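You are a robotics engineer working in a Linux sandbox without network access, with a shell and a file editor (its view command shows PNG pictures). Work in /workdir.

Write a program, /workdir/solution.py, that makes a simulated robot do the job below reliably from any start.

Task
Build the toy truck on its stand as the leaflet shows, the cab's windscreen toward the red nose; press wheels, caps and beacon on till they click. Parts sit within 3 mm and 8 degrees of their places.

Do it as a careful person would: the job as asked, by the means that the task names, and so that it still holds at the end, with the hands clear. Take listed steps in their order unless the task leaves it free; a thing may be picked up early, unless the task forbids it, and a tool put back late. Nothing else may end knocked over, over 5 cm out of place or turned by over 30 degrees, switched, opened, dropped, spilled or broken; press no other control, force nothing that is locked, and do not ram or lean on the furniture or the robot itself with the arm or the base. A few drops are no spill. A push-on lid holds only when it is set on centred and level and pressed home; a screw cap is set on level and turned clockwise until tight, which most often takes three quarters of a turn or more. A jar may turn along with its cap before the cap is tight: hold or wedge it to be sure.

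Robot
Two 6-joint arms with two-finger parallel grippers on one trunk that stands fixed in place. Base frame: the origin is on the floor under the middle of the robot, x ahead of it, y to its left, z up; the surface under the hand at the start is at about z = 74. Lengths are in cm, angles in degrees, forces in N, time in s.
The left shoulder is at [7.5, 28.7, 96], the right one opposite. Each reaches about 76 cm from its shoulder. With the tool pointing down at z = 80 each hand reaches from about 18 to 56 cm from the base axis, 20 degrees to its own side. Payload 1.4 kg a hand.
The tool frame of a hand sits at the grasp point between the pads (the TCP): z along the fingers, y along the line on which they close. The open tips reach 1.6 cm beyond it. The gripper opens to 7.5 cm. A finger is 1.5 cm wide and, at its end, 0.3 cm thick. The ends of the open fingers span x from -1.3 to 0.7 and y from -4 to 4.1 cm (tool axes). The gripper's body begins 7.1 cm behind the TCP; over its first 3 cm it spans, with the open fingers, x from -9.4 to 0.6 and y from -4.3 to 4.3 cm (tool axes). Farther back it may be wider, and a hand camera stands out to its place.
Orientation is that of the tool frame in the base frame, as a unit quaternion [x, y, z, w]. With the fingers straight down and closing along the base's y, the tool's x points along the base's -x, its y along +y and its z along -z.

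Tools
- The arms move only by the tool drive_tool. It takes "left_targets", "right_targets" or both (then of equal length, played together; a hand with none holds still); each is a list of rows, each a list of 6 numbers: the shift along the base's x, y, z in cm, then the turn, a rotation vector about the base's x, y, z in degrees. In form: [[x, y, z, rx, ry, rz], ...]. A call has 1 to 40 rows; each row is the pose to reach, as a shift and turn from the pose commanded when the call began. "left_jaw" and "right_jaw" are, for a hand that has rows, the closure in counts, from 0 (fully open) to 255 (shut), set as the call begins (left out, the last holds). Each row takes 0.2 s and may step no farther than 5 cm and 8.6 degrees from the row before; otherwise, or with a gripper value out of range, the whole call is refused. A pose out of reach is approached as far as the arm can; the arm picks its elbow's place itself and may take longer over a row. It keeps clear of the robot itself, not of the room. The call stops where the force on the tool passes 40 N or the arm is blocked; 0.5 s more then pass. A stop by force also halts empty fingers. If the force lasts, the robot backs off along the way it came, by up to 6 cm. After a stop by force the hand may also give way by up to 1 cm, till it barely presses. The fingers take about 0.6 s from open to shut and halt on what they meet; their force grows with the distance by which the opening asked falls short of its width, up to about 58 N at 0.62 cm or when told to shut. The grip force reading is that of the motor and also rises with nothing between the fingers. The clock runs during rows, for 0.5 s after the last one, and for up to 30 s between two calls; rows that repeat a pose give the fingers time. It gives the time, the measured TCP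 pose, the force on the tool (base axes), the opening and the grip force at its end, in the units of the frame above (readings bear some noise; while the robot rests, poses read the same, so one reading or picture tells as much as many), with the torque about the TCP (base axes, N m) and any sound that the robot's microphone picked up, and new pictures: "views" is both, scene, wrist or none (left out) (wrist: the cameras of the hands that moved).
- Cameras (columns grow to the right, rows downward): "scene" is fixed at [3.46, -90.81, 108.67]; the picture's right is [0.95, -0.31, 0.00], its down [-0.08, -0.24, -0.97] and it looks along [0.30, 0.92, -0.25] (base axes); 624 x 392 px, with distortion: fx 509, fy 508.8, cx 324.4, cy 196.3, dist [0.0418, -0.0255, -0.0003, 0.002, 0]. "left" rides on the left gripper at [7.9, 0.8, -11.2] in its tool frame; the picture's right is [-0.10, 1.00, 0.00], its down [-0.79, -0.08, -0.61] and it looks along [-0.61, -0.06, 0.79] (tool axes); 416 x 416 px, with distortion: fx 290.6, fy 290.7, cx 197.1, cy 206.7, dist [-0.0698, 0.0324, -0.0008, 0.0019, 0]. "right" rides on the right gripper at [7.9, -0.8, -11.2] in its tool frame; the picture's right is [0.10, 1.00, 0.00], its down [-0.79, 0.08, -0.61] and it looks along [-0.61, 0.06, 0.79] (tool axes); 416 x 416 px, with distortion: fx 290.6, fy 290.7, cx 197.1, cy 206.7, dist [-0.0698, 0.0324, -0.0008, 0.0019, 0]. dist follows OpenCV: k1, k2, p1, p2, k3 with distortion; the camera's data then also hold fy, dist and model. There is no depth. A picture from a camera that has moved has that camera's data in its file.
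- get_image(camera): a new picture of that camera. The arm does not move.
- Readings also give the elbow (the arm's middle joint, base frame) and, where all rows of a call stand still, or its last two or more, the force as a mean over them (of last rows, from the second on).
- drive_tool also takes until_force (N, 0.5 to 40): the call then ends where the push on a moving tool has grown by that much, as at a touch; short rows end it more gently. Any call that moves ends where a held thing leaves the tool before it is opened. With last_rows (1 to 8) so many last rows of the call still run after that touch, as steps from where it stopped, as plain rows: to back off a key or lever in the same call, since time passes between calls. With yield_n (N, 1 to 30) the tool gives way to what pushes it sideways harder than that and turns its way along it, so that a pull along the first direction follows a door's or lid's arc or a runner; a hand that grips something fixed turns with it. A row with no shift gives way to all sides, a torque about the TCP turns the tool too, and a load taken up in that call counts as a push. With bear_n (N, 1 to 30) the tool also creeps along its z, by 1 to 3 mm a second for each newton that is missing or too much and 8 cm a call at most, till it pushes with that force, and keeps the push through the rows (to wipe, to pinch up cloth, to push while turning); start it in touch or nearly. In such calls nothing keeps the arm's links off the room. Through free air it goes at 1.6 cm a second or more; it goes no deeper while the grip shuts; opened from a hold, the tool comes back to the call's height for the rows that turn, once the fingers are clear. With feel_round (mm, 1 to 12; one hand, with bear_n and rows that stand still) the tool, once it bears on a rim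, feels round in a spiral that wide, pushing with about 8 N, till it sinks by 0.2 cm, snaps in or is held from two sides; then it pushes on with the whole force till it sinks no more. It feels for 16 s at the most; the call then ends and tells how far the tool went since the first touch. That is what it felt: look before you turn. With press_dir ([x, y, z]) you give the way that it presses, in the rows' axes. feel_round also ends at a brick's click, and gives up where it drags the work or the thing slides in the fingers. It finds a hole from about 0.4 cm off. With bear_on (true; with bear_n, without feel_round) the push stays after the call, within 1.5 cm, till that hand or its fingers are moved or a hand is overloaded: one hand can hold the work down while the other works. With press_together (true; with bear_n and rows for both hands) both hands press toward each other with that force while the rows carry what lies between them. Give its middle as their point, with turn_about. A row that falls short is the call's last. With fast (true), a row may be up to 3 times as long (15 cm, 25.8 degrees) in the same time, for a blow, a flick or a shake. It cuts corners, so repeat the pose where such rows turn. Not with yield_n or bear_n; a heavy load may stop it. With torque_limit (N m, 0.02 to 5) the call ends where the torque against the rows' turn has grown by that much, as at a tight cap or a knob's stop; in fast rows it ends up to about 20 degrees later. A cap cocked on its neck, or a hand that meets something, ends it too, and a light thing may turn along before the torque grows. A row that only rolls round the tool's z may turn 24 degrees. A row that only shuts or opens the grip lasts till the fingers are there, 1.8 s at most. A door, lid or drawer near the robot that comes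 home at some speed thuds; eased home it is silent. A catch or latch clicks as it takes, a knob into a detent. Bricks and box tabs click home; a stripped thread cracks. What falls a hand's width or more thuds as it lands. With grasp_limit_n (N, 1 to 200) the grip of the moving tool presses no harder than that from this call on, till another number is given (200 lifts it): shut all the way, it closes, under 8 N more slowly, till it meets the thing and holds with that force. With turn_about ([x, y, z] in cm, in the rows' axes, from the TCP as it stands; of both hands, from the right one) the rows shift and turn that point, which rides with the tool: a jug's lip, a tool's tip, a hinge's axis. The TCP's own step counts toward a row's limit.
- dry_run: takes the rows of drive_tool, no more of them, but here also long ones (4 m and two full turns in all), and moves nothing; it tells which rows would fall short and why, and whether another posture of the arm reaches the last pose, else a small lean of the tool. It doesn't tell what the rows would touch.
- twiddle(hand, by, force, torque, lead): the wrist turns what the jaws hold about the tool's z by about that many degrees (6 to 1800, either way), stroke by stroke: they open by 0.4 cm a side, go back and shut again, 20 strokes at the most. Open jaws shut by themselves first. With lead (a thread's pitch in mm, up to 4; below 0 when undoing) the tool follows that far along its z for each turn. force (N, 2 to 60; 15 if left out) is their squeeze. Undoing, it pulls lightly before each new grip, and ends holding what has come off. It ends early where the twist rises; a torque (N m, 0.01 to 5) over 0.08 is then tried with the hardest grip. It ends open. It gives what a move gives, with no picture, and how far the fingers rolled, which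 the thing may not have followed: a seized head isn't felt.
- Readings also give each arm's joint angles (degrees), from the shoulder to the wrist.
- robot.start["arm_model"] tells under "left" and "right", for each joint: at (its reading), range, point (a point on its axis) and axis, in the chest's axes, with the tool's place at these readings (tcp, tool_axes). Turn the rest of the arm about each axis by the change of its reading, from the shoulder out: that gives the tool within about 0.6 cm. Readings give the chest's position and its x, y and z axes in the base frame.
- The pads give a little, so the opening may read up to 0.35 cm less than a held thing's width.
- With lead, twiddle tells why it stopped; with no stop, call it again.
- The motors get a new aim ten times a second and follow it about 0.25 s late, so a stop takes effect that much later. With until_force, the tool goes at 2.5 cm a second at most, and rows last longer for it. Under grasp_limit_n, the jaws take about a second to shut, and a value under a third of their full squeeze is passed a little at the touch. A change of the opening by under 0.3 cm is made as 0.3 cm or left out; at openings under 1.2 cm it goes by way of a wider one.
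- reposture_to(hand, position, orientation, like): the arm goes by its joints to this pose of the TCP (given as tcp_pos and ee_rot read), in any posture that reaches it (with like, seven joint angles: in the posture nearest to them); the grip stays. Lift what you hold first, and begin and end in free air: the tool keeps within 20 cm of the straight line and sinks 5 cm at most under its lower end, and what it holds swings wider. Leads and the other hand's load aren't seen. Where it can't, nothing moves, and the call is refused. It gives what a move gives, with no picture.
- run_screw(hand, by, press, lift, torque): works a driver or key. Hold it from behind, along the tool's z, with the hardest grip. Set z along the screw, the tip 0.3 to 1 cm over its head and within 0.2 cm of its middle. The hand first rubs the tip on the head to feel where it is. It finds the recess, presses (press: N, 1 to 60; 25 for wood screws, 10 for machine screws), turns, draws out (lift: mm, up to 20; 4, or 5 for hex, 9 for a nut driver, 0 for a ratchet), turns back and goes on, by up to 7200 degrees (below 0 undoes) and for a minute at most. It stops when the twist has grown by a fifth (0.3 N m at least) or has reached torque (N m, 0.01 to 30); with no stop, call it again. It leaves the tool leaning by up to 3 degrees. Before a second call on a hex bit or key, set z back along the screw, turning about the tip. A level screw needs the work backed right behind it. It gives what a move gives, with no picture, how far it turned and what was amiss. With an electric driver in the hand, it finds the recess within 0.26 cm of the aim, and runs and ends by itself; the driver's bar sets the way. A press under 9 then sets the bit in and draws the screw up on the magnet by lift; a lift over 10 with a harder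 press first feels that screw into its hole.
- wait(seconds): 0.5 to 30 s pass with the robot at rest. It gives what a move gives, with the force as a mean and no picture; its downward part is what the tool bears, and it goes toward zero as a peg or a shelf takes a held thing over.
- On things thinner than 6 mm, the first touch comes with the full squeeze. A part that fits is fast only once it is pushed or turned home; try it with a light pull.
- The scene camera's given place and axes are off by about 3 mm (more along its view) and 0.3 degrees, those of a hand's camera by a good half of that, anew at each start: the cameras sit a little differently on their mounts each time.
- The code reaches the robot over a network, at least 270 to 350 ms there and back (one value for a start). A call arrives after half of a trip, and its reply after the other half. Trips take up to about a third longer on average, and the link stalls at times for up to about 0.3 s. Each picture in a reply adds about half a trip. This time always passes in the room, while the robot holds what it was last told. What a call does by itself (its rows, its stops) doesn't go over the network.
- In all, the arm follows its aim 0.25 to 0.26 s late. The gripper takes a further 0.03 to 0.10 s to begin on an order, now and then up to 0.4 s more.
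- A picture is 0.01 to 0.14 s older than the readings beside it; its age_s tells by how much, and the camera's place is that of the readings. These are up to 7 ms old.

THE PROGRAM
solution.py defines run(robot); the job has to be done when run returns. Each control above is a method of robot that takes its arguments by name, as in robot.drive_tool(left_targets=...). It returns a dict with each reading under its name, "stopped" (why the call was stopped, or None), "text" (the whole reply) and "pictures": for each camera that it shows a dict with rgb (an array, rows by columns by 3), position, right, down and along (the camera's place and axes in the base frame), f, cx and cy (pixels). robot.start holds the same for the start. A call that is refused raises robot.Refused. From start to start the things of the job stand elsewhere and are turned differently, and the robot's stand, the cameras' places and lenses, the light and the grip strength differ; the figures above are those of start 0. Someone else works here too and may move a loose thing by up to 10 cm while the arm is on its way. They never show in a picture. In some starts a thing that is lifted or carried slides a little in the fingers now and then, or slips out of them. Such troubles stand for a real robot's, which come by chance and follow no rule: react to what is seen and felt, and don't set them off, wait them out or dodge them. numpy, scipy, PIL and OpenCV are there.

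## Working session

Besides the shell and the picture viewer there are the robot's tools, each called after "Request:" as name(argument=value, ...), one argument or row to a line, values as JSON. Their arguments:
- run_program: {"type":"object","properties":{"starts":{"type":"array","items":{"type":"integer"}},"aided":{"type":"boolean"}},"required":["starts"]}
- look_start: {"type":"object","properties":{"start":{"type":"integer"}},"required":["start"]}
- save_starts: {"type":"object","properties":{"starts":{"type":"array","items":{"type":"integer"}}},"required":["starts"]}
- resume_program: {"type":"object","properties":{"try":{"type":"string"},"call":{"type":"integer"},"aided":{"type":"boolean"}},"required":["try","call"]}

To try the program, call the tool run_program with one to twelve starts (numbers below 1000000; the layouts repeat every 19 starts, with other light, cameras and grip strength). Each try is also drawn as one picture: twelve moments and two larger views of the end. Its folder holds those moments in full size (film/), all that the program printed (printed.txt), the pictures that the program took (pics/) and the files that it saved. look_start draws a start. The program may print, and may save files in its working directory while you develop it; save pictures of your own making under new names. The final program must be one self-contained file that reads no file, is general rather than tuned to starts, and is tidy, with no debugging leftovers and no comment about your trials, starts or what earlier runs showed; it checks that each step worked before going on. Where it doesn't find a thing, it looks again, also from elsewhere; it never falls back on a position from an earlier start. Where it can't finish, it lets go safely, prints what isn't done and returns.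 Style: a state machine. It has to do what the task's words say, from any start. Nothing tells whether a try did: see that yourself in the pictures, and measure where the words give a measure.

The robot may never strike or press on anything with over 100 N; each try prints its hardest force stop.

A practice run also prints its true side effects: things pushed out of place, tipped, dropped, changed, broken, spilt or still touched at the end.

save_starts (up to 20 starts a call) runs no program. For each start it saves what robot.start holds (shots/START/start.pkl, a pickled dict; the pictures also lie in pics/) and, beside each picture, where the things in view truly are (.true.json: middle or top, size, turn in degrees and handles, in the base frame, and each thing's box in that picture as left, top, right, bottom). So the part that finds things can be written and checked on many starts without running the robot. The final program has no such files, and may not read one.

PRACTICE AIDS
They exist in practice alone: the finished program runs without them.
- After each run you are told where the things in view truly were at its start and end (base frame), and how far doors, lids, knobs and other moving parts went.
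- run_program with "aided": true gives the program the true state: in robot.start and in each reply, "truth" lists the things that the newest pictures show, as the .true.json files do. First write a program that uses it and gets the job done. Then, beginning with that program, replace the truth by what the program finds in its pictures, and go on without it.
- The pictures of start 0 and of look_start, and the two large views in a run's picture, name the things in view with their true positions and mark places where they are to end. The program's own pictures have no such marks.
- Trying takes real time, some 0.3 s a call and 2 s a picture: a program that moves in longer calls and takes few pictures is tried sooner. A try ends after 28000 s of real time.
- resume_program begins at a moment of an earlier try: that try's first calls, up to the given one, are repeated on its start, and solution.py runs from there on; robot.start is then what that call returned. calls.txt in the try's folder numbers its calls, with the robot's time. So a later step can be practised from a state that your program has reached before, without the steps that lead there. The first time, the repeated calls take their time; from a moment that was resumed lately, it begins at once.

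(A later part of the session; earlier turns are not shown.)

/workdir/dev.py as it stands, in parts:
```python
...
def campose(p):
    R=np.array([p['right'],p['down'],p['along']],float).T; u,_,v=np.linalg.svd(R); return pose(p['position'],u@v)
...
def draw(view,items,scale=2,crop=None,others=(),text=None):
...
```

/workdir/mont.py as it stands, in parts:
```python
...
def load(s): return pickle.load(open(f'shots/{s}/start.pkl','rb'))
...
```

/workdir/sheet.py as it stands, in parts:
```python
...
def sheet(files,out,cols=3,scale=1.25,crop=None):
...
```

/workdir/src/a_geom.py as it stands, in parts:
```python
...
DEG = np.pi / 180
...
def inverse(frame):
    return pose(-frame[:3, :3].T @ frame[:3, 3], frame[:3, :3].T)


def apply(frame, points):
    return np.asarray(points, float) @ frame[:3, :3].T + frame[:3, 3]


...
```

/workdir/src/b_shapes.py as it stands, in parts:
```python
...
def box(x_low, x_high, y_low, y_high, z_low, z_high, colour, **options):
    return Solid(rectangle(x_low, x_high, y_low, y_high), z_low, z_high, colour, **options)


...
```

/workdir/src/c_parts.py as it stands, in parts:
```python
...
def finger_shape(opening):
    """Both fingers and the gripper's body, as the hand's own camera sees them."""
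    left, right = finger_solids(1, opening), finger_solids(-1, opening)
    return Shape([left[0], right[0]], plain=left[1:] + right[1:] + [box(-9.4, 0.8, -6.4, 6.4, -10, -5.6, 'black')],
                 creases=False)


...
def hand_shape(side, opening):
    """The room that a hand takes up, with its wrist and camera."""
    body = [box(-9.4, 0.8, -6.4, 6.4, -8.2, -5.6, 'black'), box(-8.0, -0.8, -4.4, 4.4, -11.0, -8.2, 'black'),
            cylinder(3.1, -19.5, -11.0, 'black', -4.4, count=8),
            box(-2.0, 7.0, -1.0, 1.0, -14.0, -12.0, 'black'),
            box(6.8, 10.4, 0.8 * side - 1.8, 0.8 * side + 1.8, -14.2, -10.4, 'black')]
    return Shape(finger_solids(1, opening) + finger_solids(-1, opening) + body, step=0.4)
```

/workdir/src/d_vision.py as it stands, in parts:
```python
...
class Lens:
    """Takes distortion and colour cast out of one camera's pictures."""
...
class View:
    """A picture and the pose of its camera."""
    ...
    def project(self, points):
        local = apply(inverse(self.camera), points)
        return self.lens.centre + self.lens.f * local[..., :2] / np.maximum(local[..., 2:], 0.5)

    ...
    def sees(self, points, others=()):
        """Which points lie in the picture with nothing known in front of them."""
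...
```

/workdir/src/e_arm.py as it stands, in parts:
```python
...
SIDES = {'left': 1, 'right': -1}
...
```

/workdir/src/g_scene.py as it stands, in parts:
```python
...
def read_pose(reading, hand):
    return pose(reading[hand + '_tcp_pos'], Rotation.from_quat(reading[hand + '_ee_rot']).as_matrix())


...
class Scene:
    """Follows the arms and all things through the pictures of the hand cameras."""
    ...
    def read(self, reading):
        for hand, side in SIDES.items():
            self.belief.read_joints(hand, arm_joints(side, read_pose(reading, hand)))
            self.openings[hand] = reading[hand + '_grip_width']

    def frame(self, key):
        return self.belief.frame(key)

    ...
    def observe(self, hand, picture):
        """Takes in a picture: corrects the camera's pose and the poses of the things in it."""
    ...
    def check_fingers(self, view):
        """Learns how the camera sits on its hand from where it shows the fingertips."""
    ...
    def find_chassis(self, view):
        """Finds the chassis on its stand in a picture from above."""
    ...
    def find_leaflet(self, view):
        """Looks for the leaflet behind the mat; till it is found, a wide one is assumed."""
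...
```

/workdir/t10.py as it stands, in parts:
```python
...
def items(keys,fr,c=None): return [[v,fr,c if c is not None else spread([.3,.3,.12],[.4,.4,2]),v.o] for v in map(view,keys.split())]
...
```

```bash
cd /workdir; cat src/i_hand.py rec.py e1.py dev.py build.py
```

```text
# ---------------------------------------------------------------- moving a hand

class Setback(Exception):
    """A step did not work; the job looks again and tries anew."""


class Hand:
    """Moves one arm by the corrected kinematics, and takes its pictures into the scene."""

    FRICTION = np.array([0.1, 0.2, 0.35, 0.3, 0.25, 0.2]) * DEG

    def __init__(self, robot, scene, name):
        self.robot, self.scene, self.name, self.side = robot, scene, name, SIDES[name]
        self.lag = np.zeros(6)
        self.reading, self.view = robot.start, None
        self.load = None

    def __repr__(self):
        return self.name

    @property
    def joints(self):
        return self.scene.belief.joints[self.name]

    @property
    def tool(self):
        return self.scene.frame(self.name)

    @property
    def opening(self):
        return self.scene.openings[self.name]

    @property
    def grip(self):
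        """The held thing's pose in the tool frame."""
        return self.scene.belief.values[self.load]

    def joints_for(self, tools):
        return self.scene.belief.joints_for(self.name, tools)

    def drive(self, path, look=False, opening=None, rest=1, **options):
        """Plays joint readings as rows, leading each joint by its friction. Tells whether all were reached."""
        path = list(path)
        while True:
            aim = self.joints + self.lag
            base, last, lag, rows = arm_chain(self.side, aim)[2], self.joints, self.lag, []
            while path and len(rows) < 36 - rest and (not rows or np.linalg.norm(rows[-1][3:]) < 150):
                joints = path.pop(0)
                lag = np.clip(lag + 6 * (joints - last), -self.FRICTION, self.FRICTION)
                last = joints
                rows.append(twist_between(base, arm_chain(self.side, joints + lag)[2]) / [1, 1, 1, DEG, DEG, DEG])
            rows = [row.round(3).tolist() for row in rows + rows[-1:] * (0 if path else rest)]
            arguments = {self.name + '_targets': rows, 'views': 'wrist' if look and not path else 'none', **options}
            if opening is not None:
                arguments[self.name + '_jaw'] = int(np.clip(round(255 * (1 - opening / 7.6)), 0, 255))
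            self.take(self.robot.drive_tool(**arguments))
            reached = not self.reading['stopped'] and 'out of reach' not in self.reading['text']
            self.lag = np.clip(last + lag - self.joints, -1.5 * self.FRICTION, 1.5 * self.FRICTION) * reached
            if not reached or not path:
                return reached

    def take(self, reading):
        self.reading = reading
        self.scene.read(reading)
        if self.name in reading['pictures']:
            self.view = self.scene.observe(self.name, reading['pictures'][self.name])

    def look(self):
        self.take(self.robot.get_image(camera=self.name))
        return self.view

    def room(self, without=()):
        return Room(self.scene, self.name, without)

    def route(self, joints, opening=None, room=None):
        load = (self.load.shape, self.grip) if self.load else None
        return (room or self.room()).route(self.joints, joints, max(self.opening, opening or 0), load)

    def travel(self, joints, look=False, opening=None, path=None):
        """Goes to these joint readings by a clear way."""
        path = self.route(joints, opening) if path is None else path
        if path is None:
            raise Setback('no clear way for the %s hand' % self.name)
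        if not self.drive(path, look, opening, rest=2 if look else 0):
            raise Setback('the %s hand was held up on its way' % self.name)

    def line(self, tool, step=1.5):
        """Joint readings along the straight way to a tool pose."""
        start = self.tool
        change = twist_between(start, tool)
        count = int(np.ceil(max(np.linalg.norm(change[:3]) / step, np.linalg.norm(change[3:]) / (5 * DEG), 1e-6)))
        path = self.joints_for(np.array([twisted(start, change * (k + 1) / count) for k in range(count)]))
        if joint_room(path).min() < -2 * DEG:
            raise Setback('the %s hand cannot reach that far' % self.name)
        return path

    def slide(self, tool, step=1.5, **options):
        return self.drive(self.line(tool, step), **options)

    def settle(self, tool, within=0.05, tries=5, **options):
        """Goes to a tool pose and corrects by the readings till it is there."""
        for _ in range(tries):
            if not self.slide(tool, **options):
                return False
            error = twist_between(self.tool, tool)
            if np.linalg.norm(error[:3]) < within and np.linalg.norm(error[3:]) < 1.0 * DEG:
                break
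        return True

    def viewpoints(self, target, distance, steepness=None, azimuth=None, aside=21 * DEG):
        """Joint readings from which the camera sees a point from about this distance, the best first.

        The sight is wished to fall this steeply and to run along this azimuth.
        """
        mount = self.scene.belief.values[self.name, 'camera']
        sight = np.array([-np.sin(aside), 0, np.cos(aside)])
        yaws, tilts, rolls = (grid.ravel() * DEG for grid in np.meshgrid(np.arange(-180, 180, 15), np.arange(-40, 51, 10),
                                                                        (-25, 0, 25)))
        rotations = axis_turns(2, yaws) @ axis_turns(0, rolls) @ axis_turns(1, -tilts) @ DOWN
        sights = rotations @ sight
        tools = np.tile(np.eye(4), (len(rotations), 1, 1))
        tools[:, :3, :3], tools[:, :3, 3] = rotations, target - distance * sights - rotations @ mount[:3, 3]
        joints = self.joints_for(tools)
        costs = 0.25 * np.linalg.norm(joints - self.joints, axis=1) + 0.3 * np.abs(rolls)
        if steepness is not None:
            costs += 2 * np.abs(np.arcsin(-sights[:, 2]) - steepness)
        if azimuth is not None:
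            costs += np.abs((np.arctan2(sights[:, 1], sights[:, 0]) - azimuth + np.pi) % (2 * np.pi) - np.pi)
        fine = joint_room(joints) > 4 * DEG
        return [(joints[index], tools[index]) for index in np.argsort(costs) if fine[index]]

    def look_at(self, target, distance, steepness=None, azimuth=None, margin=1.4):
        """Takes the camera to a place from which it sees a point, and gives the view, or None."""
        room, tried = self.room(), 0
        load = (self.load.shape, self.grip) if self.load else None
        for reach in (distance, distance + 4, distance + 9):
            for joints, tool in self.viewpoints(target, reach, steepness, azimuth):
                if room.arm_fits(joints) and room.hand_gap(tool, self.opening, load) > margin:
                    path, tried = self.route(joints, room=room), tried + 1
                    if path is not None:
                        self.travel(joints, look=True, path=path)
                        return self.view
                    if tried > 5:
                        return None
        return None
import pickle, time, traceback, os
np.set_printoptions(precision=2,suppress=True,linewidth=220)
class Rec:
    def __init__(s,robot):
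        s.robot=robot; s.start=robot.start; s.Refused=robot.Refused; s.log=[('start',{},robot.start)]; s.t0=time.time(); s.inside=0
    def __getattr__(s,name):
        if name.startswith('__'): raise AttributeError(name)
        def call(**kw):
            t=time.time(); r=getattr(s.robot,name)(**kw); s.inside+=time.time()-t; s.log.append((name,kw,r)); return r
        return call
    def save(s):
        out=[]
        for n,kw,r in s.log:
            r=dict(r); r['pictures']={k:dict(p,rgb=cv2.imencode('.png',p['rgb'])[1]) for k,p in r.get('pictures',{}).items() if k!='scene'}; out.append((n,kw,r))
        pickle.dump(out,open('log.pkl','wb')); print('calls',len(out),'real %.0f in calls %.0f'%(time.time()-s.t0,s.inside),'clock',s.log[-1][2].get('clock'))
def recorded(f):
    def run(robot):
        r=Rec(robot)
        try: f(r)
        except Exception: print(traceback.format_exc()[-1500:])
        r.save()
    return run
def brief(v): return ' '.join('%s:%.2f/%d/%.0f'%(str(k)[:3],x.quality,x.support,x.surprise) for k,x in v.fits.items() if x.expected>8)
def begin(robot):
    sc=Scene(robot.start); H={h:Hand(robot,sc,h) for h in SIDES}
    for h in H.values(): h.take(robot.start); sc.check_fingers(h.view)
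    for h in H.values(): h.travel(REST_JOINTS)
    L=H['left']
    for h,t in (('left',(45,0,76)),('right',(45,-5,76)),('left',(55,5,76))):
        if sc.chassis is None: sc.find_chassis(H[h].look_at(np.array(t),36,68*DEG,0)); 
        if sc.chassis is None: H[h].travel(REST_JOINTS)
    c=sc.frame(sc.chassis)[:3,3]; print('chassis',c)
    for h in H.values():
        for d,st,az in ((32,68,0),(26,68,-30),(22,50,-60),(22,80,0),(20,45,10),(20,68,-90),(19,65,40)):
            v=h.look_at(c,d,st*DEG,az*DEG*h.side)
            if v is None: print('no view'); continue
            sc.check_fingers(v)
            if not sc.leaflet: sc.find_leaflet(v)
            if d<24: sc.discover(v,[DECK])
            print(h,brief(v))
        m=sc.frame(sc.mat)
        for X,Y in ((12,-17),(14,-4),(14,9),(30,10),(30,-4),(30,-17),(45,-13),(45,4)):
            v=h.look_at(apply(m,(-h.side*X,Y,0)),26,70*DEG,0)
            if v is None: print('no view',X,Y); continue
            sc.check_fingers(v)
            if not sc.leaflet: sc.find_leaflet(v)
            sc.discover(v,LOOSE_KINDS); print(h,brief(v))
        h.travel(REST_JOINTS)
    return sc,H
@recorded
def run(robot):
    print(os.getcwd(),os.path.exists('/workdir/dev.py'))
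    sc,H=begin(robot)
    for t in sc.things: f=sc.frame(t); print(t,f[:3,3],'tilt %.0f'%(angle_between(f[:3,2],EZ)/DEG),t.sightings,t.misses)
    r=robot.dry_run(left_targets=[[-20,0,-15,0,0,0]]); print({k:v for k,v in r.items() if k not in('pictures','truth')})
    r=robot.get_image(camera='left'); print(list(r))
import json,pickle,glob,os,sys
SRC=sorted(glob.glob('/workdir/src/*.py'))
for _f in SRC: exec(compile(open(_f).read(),_f,'exec'))
np.set_printoptions(precision=3,suppress=True,linewidth=200)
def loadpic(png):
    p=json.load(open(png[:-4]+'.json')); p['rgb']=cv2.imread(png)[:,:,::-1].copy(); return p
def campose(p):
    R=np.array([p['right'],p['down'],p['along']],float).T; u,_,v=np.linalg.svd(R); return pose(p['position'],u@v)
_L={}
def loadview(png):
    p=loadpic(png); key=(os.path.dirname(png),png.split('_')[-1])
    if key not in _L: _L[key]=Lens(p)
    v=View(_L[key],p,campose(p)); v.name=os.path.basename(png); v.given=campose(p); return v
def draw(view,items,scale=2,crop=None,others=(),text=None):
    im=cv2.resize(view.rgb.clip(0,255).astype(np.uint8)[:,:,::-1],None,fx=scale,fy=scale,interpolation=cv2.INTER_CUBIC)
    for shape,frame in items:
        e=Edges(view,shape,frame,3,others)
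        if not len(e.points): continue
        g,r,_=e.match(frame,0.8)
        for p,rr in zip(e.pixels,r):
            q=tuple(np.round(((p+.5)*scale-.5)*16).astype(int)); cv2.circle(im,q,12,(255,255,0) if rr>.3 else (255,0,255),-1,cv2.LINE_AA,4)
    if crop is not None: im=im[max(0,int(crop[1]*scale)):int(crop[3]*scale),max(0,int(crop[0]*scale)):int(crop[2]*scale)].copy()
    cv2.putText(im,text or getattr(view,'name',''),(4,14),0,.5,(0,255,255),1)
    return im
from sheet import sheet
import glob,sys
src=''.join(open(f).read() for f in sorted(glob.glob('/workdir/src/*.py')))
for extra in sys.argv[1:]: src+='\n\n'+open(extra).read()
open('/workdir/solution.py','w').write(src); compile(src,'solution.py','exec'); print(len(src.splitlines()),'lines')
```

View /workdir/start0/pics/000_scene.png

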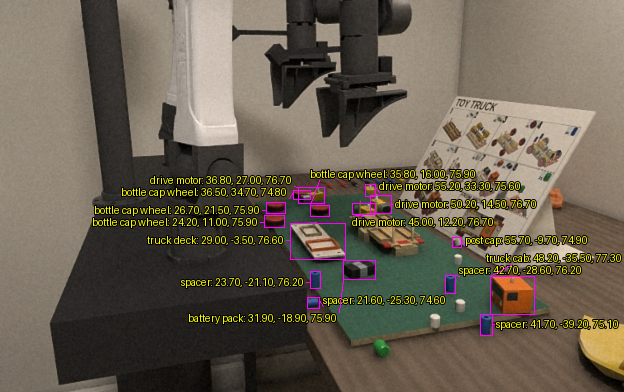

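```bash
cd /workdir; cat > replay.py <<'EOF'
from dev import *
def loadlog(d):
    log=pickle.load(open(d+'/log.pkl','rb'))
    for n,kw,r in log:
        for p in r['pictures'].values(): p['rgb']=cv2.imdecode(p['rgb'],1)
    return log
def brief(v): return ' '.join('%s:%.2f/%d/%.0f'%(str(k)[:3],x.quality,x.support,x.surprise) for k,x in v.fits.items() if x.expected>8)
EOF
cat > t12.py <<'EOF'
from replay import *
d=sys.argv[1]; log=loadlog(d); st=log[0][2]
sc=Scene(st); ims=[]
for h in SIDES: v=sc.observe(h,st['pictures'][h]); sc.check_fingers(v)
for i,(n,kw,r) in enumerate(log[1:]):
    if 'left_tcp_pos' in r: sc.read(r)
    for h,p in r['pictures'].items():
        v=sc.observe(h,p)
        if not sc.chassis: print('find',sc.find_chassis(v))
        f=sc.check_fingers(v)
        if sc.chassis and not sc.leaflet: sc.find_leaflet(v)
        print(i,h,brief(v),'fing %.2f %.0f'%(f.quality,f.surprise),sc.frame(sc.chassis)[:2,3], (sc.belief.values[h][6:12]/DEG).round(1))
        ims.append(draw(v,[(t.shape,sc.frame(t)) for t in sc.things],1,others=[(finger_shape(7.5),sc.frame(h))],text='%d %s'%(i,h)))
pickle.dump(ims,open('v/ims.pkl','wb'))
EOF
cat sheet.py; time python3 t12.py runs/006_start9
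```

```text
import sys,cv2,numpy as np,os
def sheet(files,out,cols=3,scale=1.25,crop=None):
    ims=[]
    for f in files:
        im=cv2.imread(f) if isinstance(f,str) else f
        if crop: im=im[crop[1]:crop[3],crop[0]:crop[2]]
        im=cv2.resize(im,None,fx=scale,fy=scale,interpolation=cv2.INTER_CUBIC)
        if isinstance(f,str): cv2.putText(im,os.path.basename(f)[:-4],(4,14),0,.5,(0,255,255),1)
        ims.append(im)
    H=max(i.shape[0] for i in ims); W=max(i.shape[1] for i in ims)
    rows=(len(ims)+cols-1)//cols; o=np.zeros((rows*H,cols*W,3),np.uint8)
    for k,i in enumerate(ims): o[k//cols*H:k//cols*H+i.shape[0],k%cols*W:k%cols*W+i.shape[1]]=i
    cv2.imwrite(out,o)
if __name__=='__main__':
    a=sys.argv; crop=[int(x) for x in a[4].split(',')] if a[4]!='-' else None
    sheet(a[5:],a[1],int(a[2]),float(a[3]),crop)
find True
2 left mat:0.86/82/0 fing 0.86 0 [58.065  4.591] [-0.   0.1  0.1  0.2 -1.8  0.2]
3 left mat:0.99/39/1 lea:0.98/46/0 cha:0.68/269/3 fing 0.65 0 [58.161  4.219] [ 0.8  0.5 -0.3  0.8 -1.9  2.6]
4 left mat:0.99/35/1 lea:0.99/38/0 cha:0.70/277/1 fing 0.82 0 [58.128  4.143] [ 0.9  0.6 -0.1  0.9 -2.   2.9]
5 left mat:0.79/41/0 lea:0.92/25/2 cha:0.69/268/2 fing 0.84 0 [58.187  4.1  ] [ 0.8 -0.3  0.6  0.1 -2.1  2.9]
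6 left mat:0.97/18/1 lea:0.97/24/1 cha:0.70/230/2 fing 0.71 0 [58.218  4.064] [ 0.8  0.   0.6 -0.1 -2.   3. ]
7 left mat:0.95/31/0 lea:0.95/38/3 cha:0.68/240/4 fing 0.87 0 [58.374  4.033] [ 1.1  0.3  0.4 -0.1 -2.   3.1]
8 left mat:0.97/15/0 lea:0.97/17/1 cha:0.59/167/3 fing 0.63 0 [58.395  4.045] [ 1.2  0.2  0.4 -0.1 -2.1  3.1]
9 left mat:0.95/24/0 lea:0.90/19/0 cha:0.73/229/2 fing 0.64 0 [58.391  4.05 ] [ 1.2  0.3  0.5 -0.2 -2.1  3.1]
10 left mat:0.85/33/2 cha:0.52/50/2 fing 0.87 0 [58.385  4.051] [ 1.2  0.5  0.4 -0.3 -2.1  3.1]
11 left mat:0.94/38/1 lea:0.97/26/0 cha:0.63/171/4 fing 0.77 0 [58.38   4.055] [ 1.2  0.6  0.4 -0.3 -2.2  3.1]
12 left mat:0.86/21/0 lea:0.61/16/1 cha:0.63/55/1 fing 0.68 0 [58.387  4.077] [ 1.2  0.6  0.5 -0.3 -2.2  3.1]
13 left mat:0.87/24/3 lea:0.13/1/0 fing 0.49 0 [58.379  4.079] [ 1.2  0.7  0.5 -0.2 -2.2  3.2]
14 left mat:0.88/40/2 lea:0.32/4/0 fing 0.43 0 [58.371  4.085] [ 1.2  0.8  0.6 -0.2 -2.2  3.2]
15 left mat:0.94/42/2 cha:0.49/17/0 fing 0.75 0 [58.373  4.079] [ 1.2  0.8  0.5 -0.3 -2.3  3.2]
16 left mat:0.92/15/1 fing 0.65 0 [58.372  4.071] [ 1.2  0.8  0.5 -0.3 -2.3  3.2]
17 left mat:0.85/16/3 fing 0.79 0 [58.369  4.065] [ 1.1  0.8  0.5 -0.3 -2.3  3.2]
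19 right mat:0.99/41/2 lea:0.97/52/0 cha:0.64/276/78 fing 0.86 0 [58.508  4.02 ] [-0.5 -0.4 -0.2 -1.6 -0.8  3.8]
20 right mat:0.97/33/2 lea:0.99/40/0 cha:0.70/263/66 fing 0.78 0 [58.6    4.066] [-1.4  0.1 -0.4 -2.7 -2.2  2.5]
21 right mat:0.90/24/1 lea:0.99/19/0 cha:0.40/157/21 fing 0.81 0 [58.618  4.144] [-1.4  0.1 -0.6 -2.4 -2.6  2.5]
22 right mat:1.00/27/0 lea:1.00/24/0 cha:0.68/269/11 fing 0.56 0 [58.698  4.364] [-1.9  0.2  0.2 -4.4 -3.1  2. ]
24 right mat:0.94/29/1 lea:0.99/37/0 cha:0.66/254/4 fing 0.84 0 [58.729  4.345] [-2.2 -0.3  0.4 -4.6 -3.1  1.6]
26 right mat:0.86/13/0 cha:0.69/307/9 fing 0.80 0 [58.7    4.385] [-2.2 -0.   0.  -3.6 -2.9  1.9]
28 right mat:0.95/20/0 lea:0.99/16/0 cha:0.67/217/1 fing 0.67 0 [58.71   4.379] [-2.3  0.2  0.1 -4.  -3.   1.9]
29 right mat:0.91/33/2 cha:0.63/91/8 fing 0.87 0 [58.69   4.397] [-2.2  0.6  0.5 -4.7 -2.9  2.1]
30 right mat:0.91/30/1 lea:0.96/21/1 cha:0.59/92/2 fing 0.66 0 [58.704  4.327] [-2.2  0.9  0.4 -4.7 -3.   2.1]
31 right mat:0.94/18/1 lea:0.96/17/1 cha:0.62/104/1 fing 0.64 0 [58.701  4.314] [-2.2  0.8  0.5 -4.8 -2.9  2.1]
32 right mat:0.00/0/0 fing 0.52 0 [58.7    4.314] [-2.2  0.8  0.5 -4.8 -2.9  2.1]
33 right mat:0.00/0/0 fing 0.48 0 [58.7    4.314] [-2.2  0.8  0.5 -4.8 -2.9  2.1]
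34 right mat:0.78/37/7 cha:0.52/37/4 fing 0.90 0 [58.681  4.312] [-2.1  1.3  0.4 -4.9 -2.9  2.2]
35 right mat:0.77/18/2 fing 0.77 0 [58.664  4.314] [-2.1  1.2  0.5 -4.9 -2.9  2.4]
36 right mat:0.83/15/6 fing 0.44 0 [58.643  4.306] [-2.1  1.1  0.6 -4.9 -2.9  2.5]
39 left mat:0.89/79/0 lea:0.82/19/0 cha:0.57/167/0 fing 0.75 0 [58.645  4.304] [ 0.9  0.8  0.6 -0.3 -2.3  3.3]
real	0m10.076s
user	0m15.116s
sys	0m0.352s
```

```bash
cd /workdir; ls -la --time-style=full-iso runs/006_start0 runs/006_start9 runs/006_start13 | cut -c24-; for s in 0 9 13; do ls -la --time-style=full-iso runs/006_start$s/pics | sed -n '4p;$p' | cut -c24-; grep calls runs/006_start$s/printed.txt; done; tail -5 runs/006_start0/calls.txt; nproc; free -m
```

```text
t    4096 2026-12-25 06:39:45.011170922 +0000 .
t    4096 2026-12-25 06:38:08.995166872 +0000 ..
t     793 1970-01-01 00:00:00.000000000 +0000 calls.txt
t    4096 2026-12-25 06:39:45.003170922 +0000 film
t 1296921 1970-01-01 00:00:00.000000000 +0000 film.png
t 7892940 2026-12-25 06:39:39.563170692 +0000 log.pkl
t    4096 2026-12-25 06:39:39.283713589 +0000 pics
t    3561 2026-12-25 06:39:39.563170692 +0000 printed.txt
t   74993 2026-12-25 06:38:09.001571414 +0000 solution.py



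t    4096 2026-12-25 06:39:46.967171004 +0000 .
t    4096 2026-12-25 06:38:08.995166872 +0000 ..
t     814 1970-01-01 00:00:00.000000000 +0000 calls.txt
t    4096 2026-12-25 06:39:46.959171004 +0000 film
t 1514720 1970-01-01 00:00:00.000000000 +0000 film.png
t 8842893 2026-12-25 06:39:41.435170771 +0000 log.pkl
t    4096 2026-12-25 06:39:41.176376803 +0000 pics
t    3532 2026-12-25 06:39:41.435170771 +0000 printed.txt
t   74993 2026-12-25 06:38:08.599504017 +0000 solution.py



t    4096 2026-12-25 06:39:51.743171206 +0000 .
t    4096 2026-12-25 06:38:08.995166872 +0000 ..
t     838 1970-01-01 00:00:00.000000000 +0000 calls.txt
t    4096 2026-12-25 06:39:51.731171205 +0000 film
t 1583290 1970-01-01 00:00:00.000000000 +0000 film.png
t 8478940 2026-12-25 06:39:45.923709128 +0000 log.pkl
t    4096 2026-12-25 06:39:45.698108777 +0000 pics
t    4026 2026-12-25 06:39:45.923709128 +0000 printed.txt
t   74993 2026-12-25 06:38:08.508585862 +0000 solution.py
t    273 1970-01-01 00:00:00.000000000 +0000 000_left.json
t 220603 1970-01-01 00:00:00.000000000 +0000 057_left.png
calls 39 real 90 in calls 61 clock None
t    275 1970-01-01 00:00:00.000000000 +0000 000_left.json
t 229726 1970-01-01 00:00:00.000000000 +0000 059_left.png
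calls 41 real 96 in calls 68 clock None
t    274 1970-01-01 00:00:00.000000000 +0000 000_left.json
t 255826 1970-01-01 00:00:00.000000000 +0000 059_left.png
calls 40 real 92 in calls 63 clock None
34 121.2 s drive_tool
35 124.9 s drive_tool
36 128.5 s drive_tool
37 128.8 s dry_run
38 129.2 s get_image
2
               total        used        free      shared  buff/cache   available
Mem:            3984         297        3523          13         383        3687
Swap:              0           0           0
```

```bash
cd /workdir; ls runs; for d in runs/00[345]_start0; do echo $d; ls $d/pics/*.png | wc -l; head -c 600 $d/printed.txt; done; cat xlib.py | head -40
```

```text
002_start7
003_start0
004_start0
005_start0
006_start0
006_start13
006_start9
runs/003_start0
27
['Refused', '__class__', '__delattr__', '__dict__', '__dir__', '__doc__', '__eq__', '__firstlineno__', '__format__', '__ge__', '__getattr__', '__getattribute__', '__getstate__', '__gt__', '__hash__', '__init__', '__init_subclass__', '__le__', '__lt__', '__module__', '__ne__', '__new__', '__reduce__', '__reduce_ex__', '__repr__', '__setattr__', '__sizeof__', '__static_attributes__', '__str__', '__subclasshook__', '__weakref__', '_answer', '_n', 'start']
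left t 2.9 cmd [ 30.  35. 100.] err [-0.22  0.02 -0.14] [0.46 0.23 0.46] F [-1.0, -0.4, -1.1] w 7.51 stop None q [-9.8, 3.3, 0.0, 97.1, 79.8, 9runs/004_start0
67
1 left t 3.3 cmd [28. 40. 98.] err [-0.5   0.04  0.21] [0.46 0.11 0.11] F [-1.6, -0.8, -1.1] w 7.51 stop None dq [-0.18 -1.03  0.61  0.37  0.47 -0.06] real 1.4
2 right t 5.7 cmd [42.16 -2.72 90.81] err [-0.18 -0.05 -0.29] [-0.34  0.92  0.46] F [6.2, 4.6, 0.3] w 7.51 stop None dq [ 0.03  0.97 -1.01  0.99 -0.22 -0.43] real 1.3
3 right t 7.5 cmd [44.41 -7.72 85.24] err [-0.23 -0.02 -0.28] [-0.11  0.57  0.  ] F [-1.5, -0.8, -1.8] w 7.51 stop None dq [ 0.05  0.19  0.41 -0.03 -0.16  0.05] real 1.1
UNREACHABLE right [44.41  2.28 85.24]
4 right t 9.4 cmd [41.91  2.28 84.95] err [-0.05 -0.02 -0.17] [0.runs/005_start0
17
1 left t 2.7 cmd [28. 30. 98.] err [-0.12  0.03 -0.18] [ 0.57 -0.34  0.11] F [0.2, -0.1, 1.0] w 7.51 stop None dq [ 0.28 -0.57  0.9  -0.67  0.57  0.39] real 1.0
2 right t 4.7 cmd [35. -5. 92.] err [-0.32 -0.23  0.06] [-0.11  0.57  0.46] F [-3.1, -2.0, -1.2] w 7.51 stop None dq [-0.05 -0.38  0.56  0.34 -0.25 -0.51] real 0.8
3 left t 8.7 cmd [ 36.22   7.9  102.44] err [-0.05  0.   -0.09] [0.06 0.06 0.33] F [-2.5, 0.7, -0.6] w 7.51 stop None dq [ 0.08 -0.26  0.49 -0.52  0.19  0.51] real 2.2
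4 right t 11.1 cmd [35. -5. 92.] err [-0.15 -0.12  0.  ] [0.11 0.23 0.46] F [-1.9, -1.8, -1.4] w 0.0 stop Nimport numpy as np
from scipy.spatial.transform import Rotation as Rot
def rx(a): c,s=np.cos(a),np.sin(a); return np.array([[1,0,0],[0,c,-s],[0,s,c]])
def ry(a): c,s=np.cos(a),np.sin(a); return np.array([[c,0,s],[0,1,0],[-s,0,c]])
def rz(a): c,s=np.cos(a),np.sin(a); return np.array([[c,-s,0],[s,c,0],[0,0,1]])
PAR=np.array([6,30,96,2,26.4,24.5,6,7.41,16.62,4.4])
LIM=np.radians([[-148,173],[-88,118],[2,175],[-88,88],[2,178],[-118,118]])
def fk(side,q,P=PAR):
    # side +1 left, -1 right
    R=rz(-side*q[0]); p=np.array([P[0],side*P[1],P[2]])+R@[P[3],0,0]
    R=R@ry(q[1]); p=p+R@[0,0,P[4]]
    R=R@ry(q[2]); p=p+R@[-P[6],0,P[5]]
    R=R@ry(q[3]); p=p+R@[0,0,P[7]]
    R=R@rx(-side*(q[4]-np.pi/2))@rz(-side*q[5])
    return p+R@[P[9],0,P[8]],R
def ik(side,p,R,P=PAR):
    w=p-R@[P[9],0,P[8]]-[P[0],side*P[1],P[2]]
    yaw=np.arctan2(w[1],w[0]); L=rz(-yaw)@R
    pitch=np.arctan2(L[0,2],L[2,2])%(2*np.pi)
    M=ry(-pitch)@L
    b=np.arctan2(-M[1,2],M[2,2]); c=np.arctan2(-M[0,1],M[0,0])
    r=np.hypot(w[0],w[1])-P[3]-P[7]*np.sin(pitch); h=w[2]-P[7]*np.cos(pitch)
    l2=np.hypot(P[5],P[6]); k=(r*r+h*h-P[4]**2-l2**2)/(2*P[4]*l2)
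    if abs(k)>1: return None
    e=np.arccos(k); q2=np.arctan2(r,h)-np.arctan2(l2*np.sin(e),P[4]+l2*np.cos(e)); q3=e+np.arctan2(P[6],P[5])
    return np.array([-side*yaw,q2,q3,pitch-q2-q3,np.pi/2-side*b,-side*c])
import pickle, time
np.set_printoptions(precision=2,suppress=True,linewidth=200)
DOWN=np.array([[-1,0,0],[0,1,0],[0,0,-1.]])
def rv(*v): return Rot.from_rotvec(np.radians(v)).as_matrix()
def ori(yaw=0,tilt=0,roll=0): return rv(0,0,yaw)@rv(roll,0,0)@rv(0,-tilt,0)@DOWN
LOG=[]
def save(): pickle.dump(LOG,open('log.pkl','wb'))
class Arm:
    def __init__(s,robot,h):
        s.robot,s.h=robot,h; s.r=robot.start; s.side=1 if h=='left' else -1
        s.p=np.array(s.r[h+'_tcp_pos'],float); s.R=Rot.from_quat(s.r[h+'_ee_rot']).as_matrix()
        if s.r['clock']==0: s.R=DOWN
    def meas(s): return np.array(s.r[s.h+'_tcp_pos']),Rot.from_quat(s.r[s.h+'_ee_rot']).as_matrix()
    def ok(s,p,R):
```

```bash
cd /workdir; cat > t13.py <<'EOF'
from dev import *
ims=[]
for s in (0,3,7,12):
    st=pickle.load(open(f'shots/{s}/start.pkl','rb')); p=st['pictures']['scene']
    v=View(Lens(p),p,campose(p)); S=4
    im=cv2.resize((255*(v.rgb.clip(0,255)/255)**0.6).astype(np.uint8)[:,:,::-1],None,fx=S,fy=S,interpolation=cv2.INTER_CUBIC)
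    T=read_pose(st,'right')
    for so in hand_shape(-1,7.5).solids:
        q=(v.project(apply(T,so.corners))+.5)*S-.5
        cv2.polylines(im,[cv2.convexHull(q.astype(np.int32))],True,(0,255,255),1)
    c=(v.project(apply(T,[0,0,-9]))*S).astype(int); im=cv2.copyMakeBorder(im,400,400,400,400,0); c+=400
    ims.append(im[c[1]-280:c[1]+280,c[0]-300:c[0]+300])
sheet(ims,'v/a.png',2,1)
EOF
python3 t13.py
```

```text
(no output)
```

View /workdir/v/a.png

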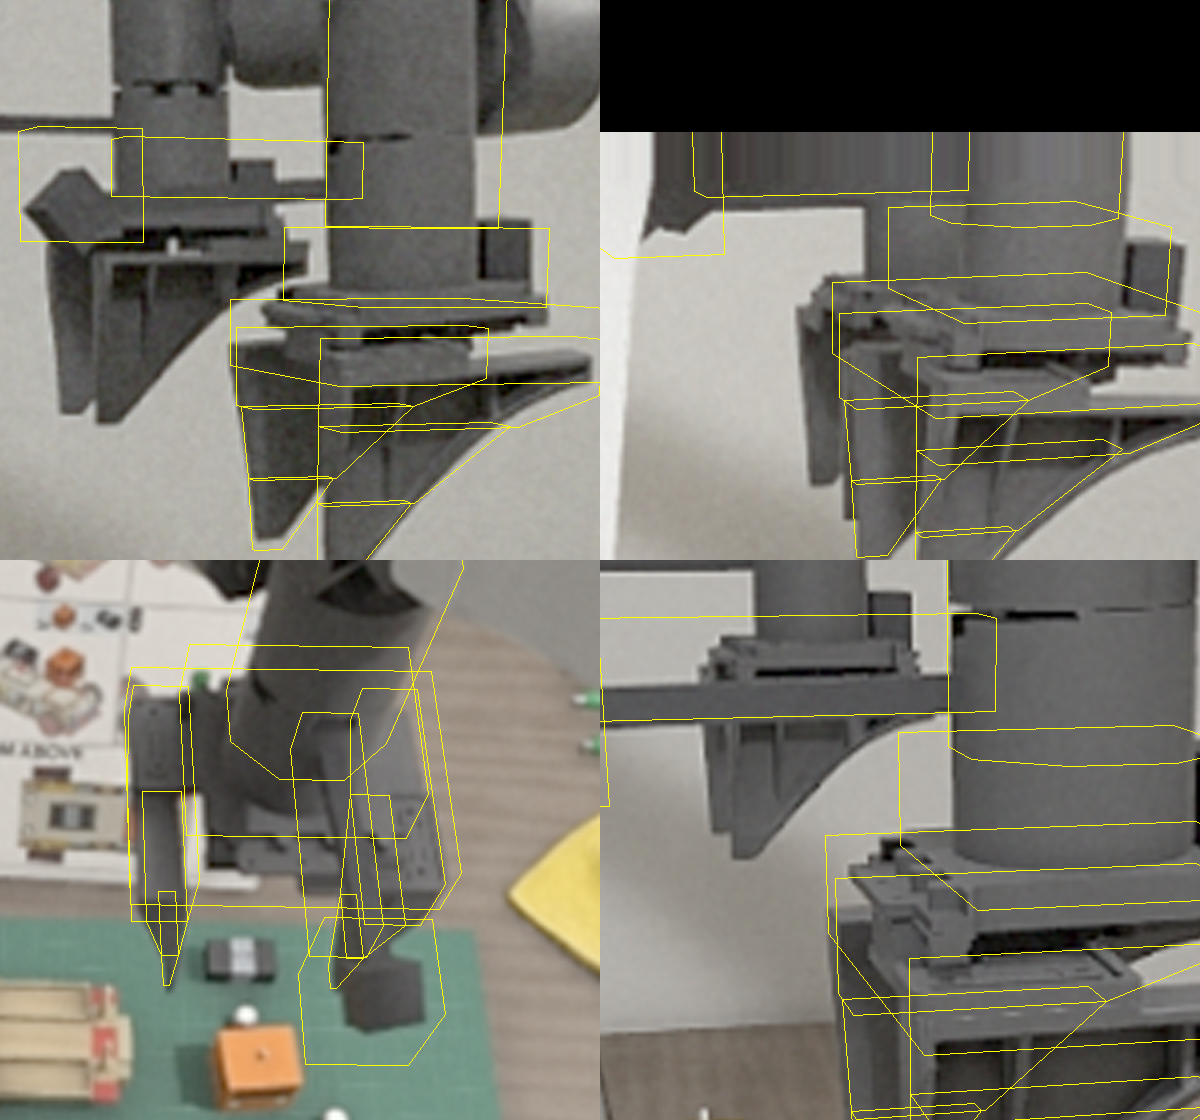

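```bash
cd /workdir; cat > t13.py <<'EOF'
from dev import *
ims=[]
for s in range(19):
    st=pickle.load(open(f'shots/{s}/start.pkl','rb')); p=st['pictures']['scene']
    M={h:inverse(read_pose(st,h))@campose(st['pictures'][h]) for h in SIDES}
    print(s,M['left'][:3,3],M['left'][:3,2],M['right'][:3,3],round(st['pictures']['left']['f']),st['pictures']['left']['rgb'].shape[:2], st['chest position'])
    v=View(Lens(p),p,campose(p)); S=8
    for h in SIDES:
        C=campose(st['pictures'][h]); c=v.project(C[:3,3]); dist=np.linalg.norm(C[:3,3]-v.camera[:3,3])
        if not v.sees(C[None,:3,3])[0] or c[1]<25: continue
        im=cv2.resize((255*(v.rgb.clip(0,255)/255)**0.6).astype(np.uint8)[:,:,::-1],None,fx=S,fy=S,interpolation=cv2.INTER_CUBIC)
        so=box(-1.2,1.2,-1.2,1.2,-2.4,0,'black')
        q=(v.project(apply(C,so.corners))+.5)*S-.5
        cv2.polylines(im,[cv2.convexHull(q.astype(np.int32))],True,(0,255,255),1)
        c=(c*S).astype(int); im=cv2.copyMakeBorder(im,400,400,400,400,0); c+=400
        ims.append((dist,im[c[1]-170:c[1]+130,c[0]-150:c[0]+150].copy()))
ims.sort(key=lambda x:x[0])
sheet([i for _,i in ims[:12]],'v/a.png',4,1)
EOF
python3 t13.py
```

```text
0 [  7.908   0.773 -11.279] [-0.609 -0.059  0.791] [  7.923  -0.79  -11.364] 291 (416, 416) [-0.01, -0.03, 95.99]
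1 [  7.893   0.741 -11.258] [-0.609 -0.059  0.791] [  7.858  -0.761 -11.306] 291 (416, 416) [-0.0, -0.0, 96.01]
2 [  7.895   0.748 -11.247] [-0.61  -0.059  0.79 ] [  7.859  -0.705 -11.316] 291 (416, 416) [0.01, 0.01, 96.01]
3 [  7.923   0.748 -11.256] [-0.609 -0.058  0.791] [  7.854  -0.672 -11.366] 291 (416, 416) [0.01, -0.0, 96.0]
4 [  7.89    0.738 -11.252] [-0.609 -0.059  0.791] [  7.928  -0.824 -11.379] 291 (416, 416) [0.0, -0.0, 96.0]
5 [  7.918   0.763 -11.269] [-0.608 -0.06   0.792] [  7.949  -0.72  -11.368] 291 (416, 416) [-0.02, -0.01, 96.0]
6 [  7.873   0.786 -11.259] [-0.611 -0.059  0.79 ] [  7.821  -0.738 -11.333] 291 (416, 416) [0.02, 0.02, 96.0]
7 [  7.941   0.773 -11.259] [-0.611 -0.061  0.789] [  7.977  -0.745 -11.337] 291 (416, 416) [-0.01, 0.0, 96.0]
8 [  7.922   0.773 -11.263] [-0.609 -0.058  0.791] [  7.834  -0.775 -11.339] 291 (416, 416) [-0.01, 0.01, 95.99]
9 [  7.911   0.801 -11.271] [-0.61  -0.059  0.79 ] [  7.843  -0.803 -11.347] 291 (416, 416) [-0.01, -0.01, 95.99]
10 [  7.896   0.798 -11.278] [-0.61  -0.061  0.79 ] [  7.829  -0.725 -11.346] 291 (416, 416) [0.01, 0.01, 96.01]
11 [  7.91    0.776 -11.281] [-0.61  -0.059  0.79 ] [  7.87   -0.734 -11.353] 291 (416, 416) [0.01, -0.01, 95.99]
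12 [  7.888   0.781 -11.24 ] [-0.609 -0.06   0.791] [  7.919  -0.698 -11.349] 291 (416, 416) [-0.01, 0.01, 96.0]
13 [  7.89    0.741 -11.284] [-0.608 -0.059  0.791] [  7.978  -0.833 -11.33 ] 291 (416, 416) [-0.03, 0.0, 96.02]
14 [  7.878   0.783 -11.251] [-0.611 -0.06   0.789] [  7.898  -0.85  -11.357] 291 (416, 416) [0.01, -0.02, 96.01]
15 [  7.905   0.758 -11.298] [-0.609 -0.06   0.791] [  7.913  -0.73  -11.315] 291 (416, 416) [-0.01, -0.0, 96.0]
16 [  7.916   0.748 -11.301] [-0.61  -0.058  0.79 ] [  7.891  -0.704 -11.34 ] 291 (416, 416) [0.01, -0.01, 96.02]
17 [  7.908   0.791 -11.267] [-0.608 -0.061  0.791] [  7.936  -0.682 -11.368] 291 (416, 416) [0.0, -0.01, 95.99]
18 [  7.887   0.78  -11.28 ] [-0.612 -0.06   0.789] [  7.836  -0.816 -11.316] 291 (416, 416) [0.01, -0.0, 96.0]
```

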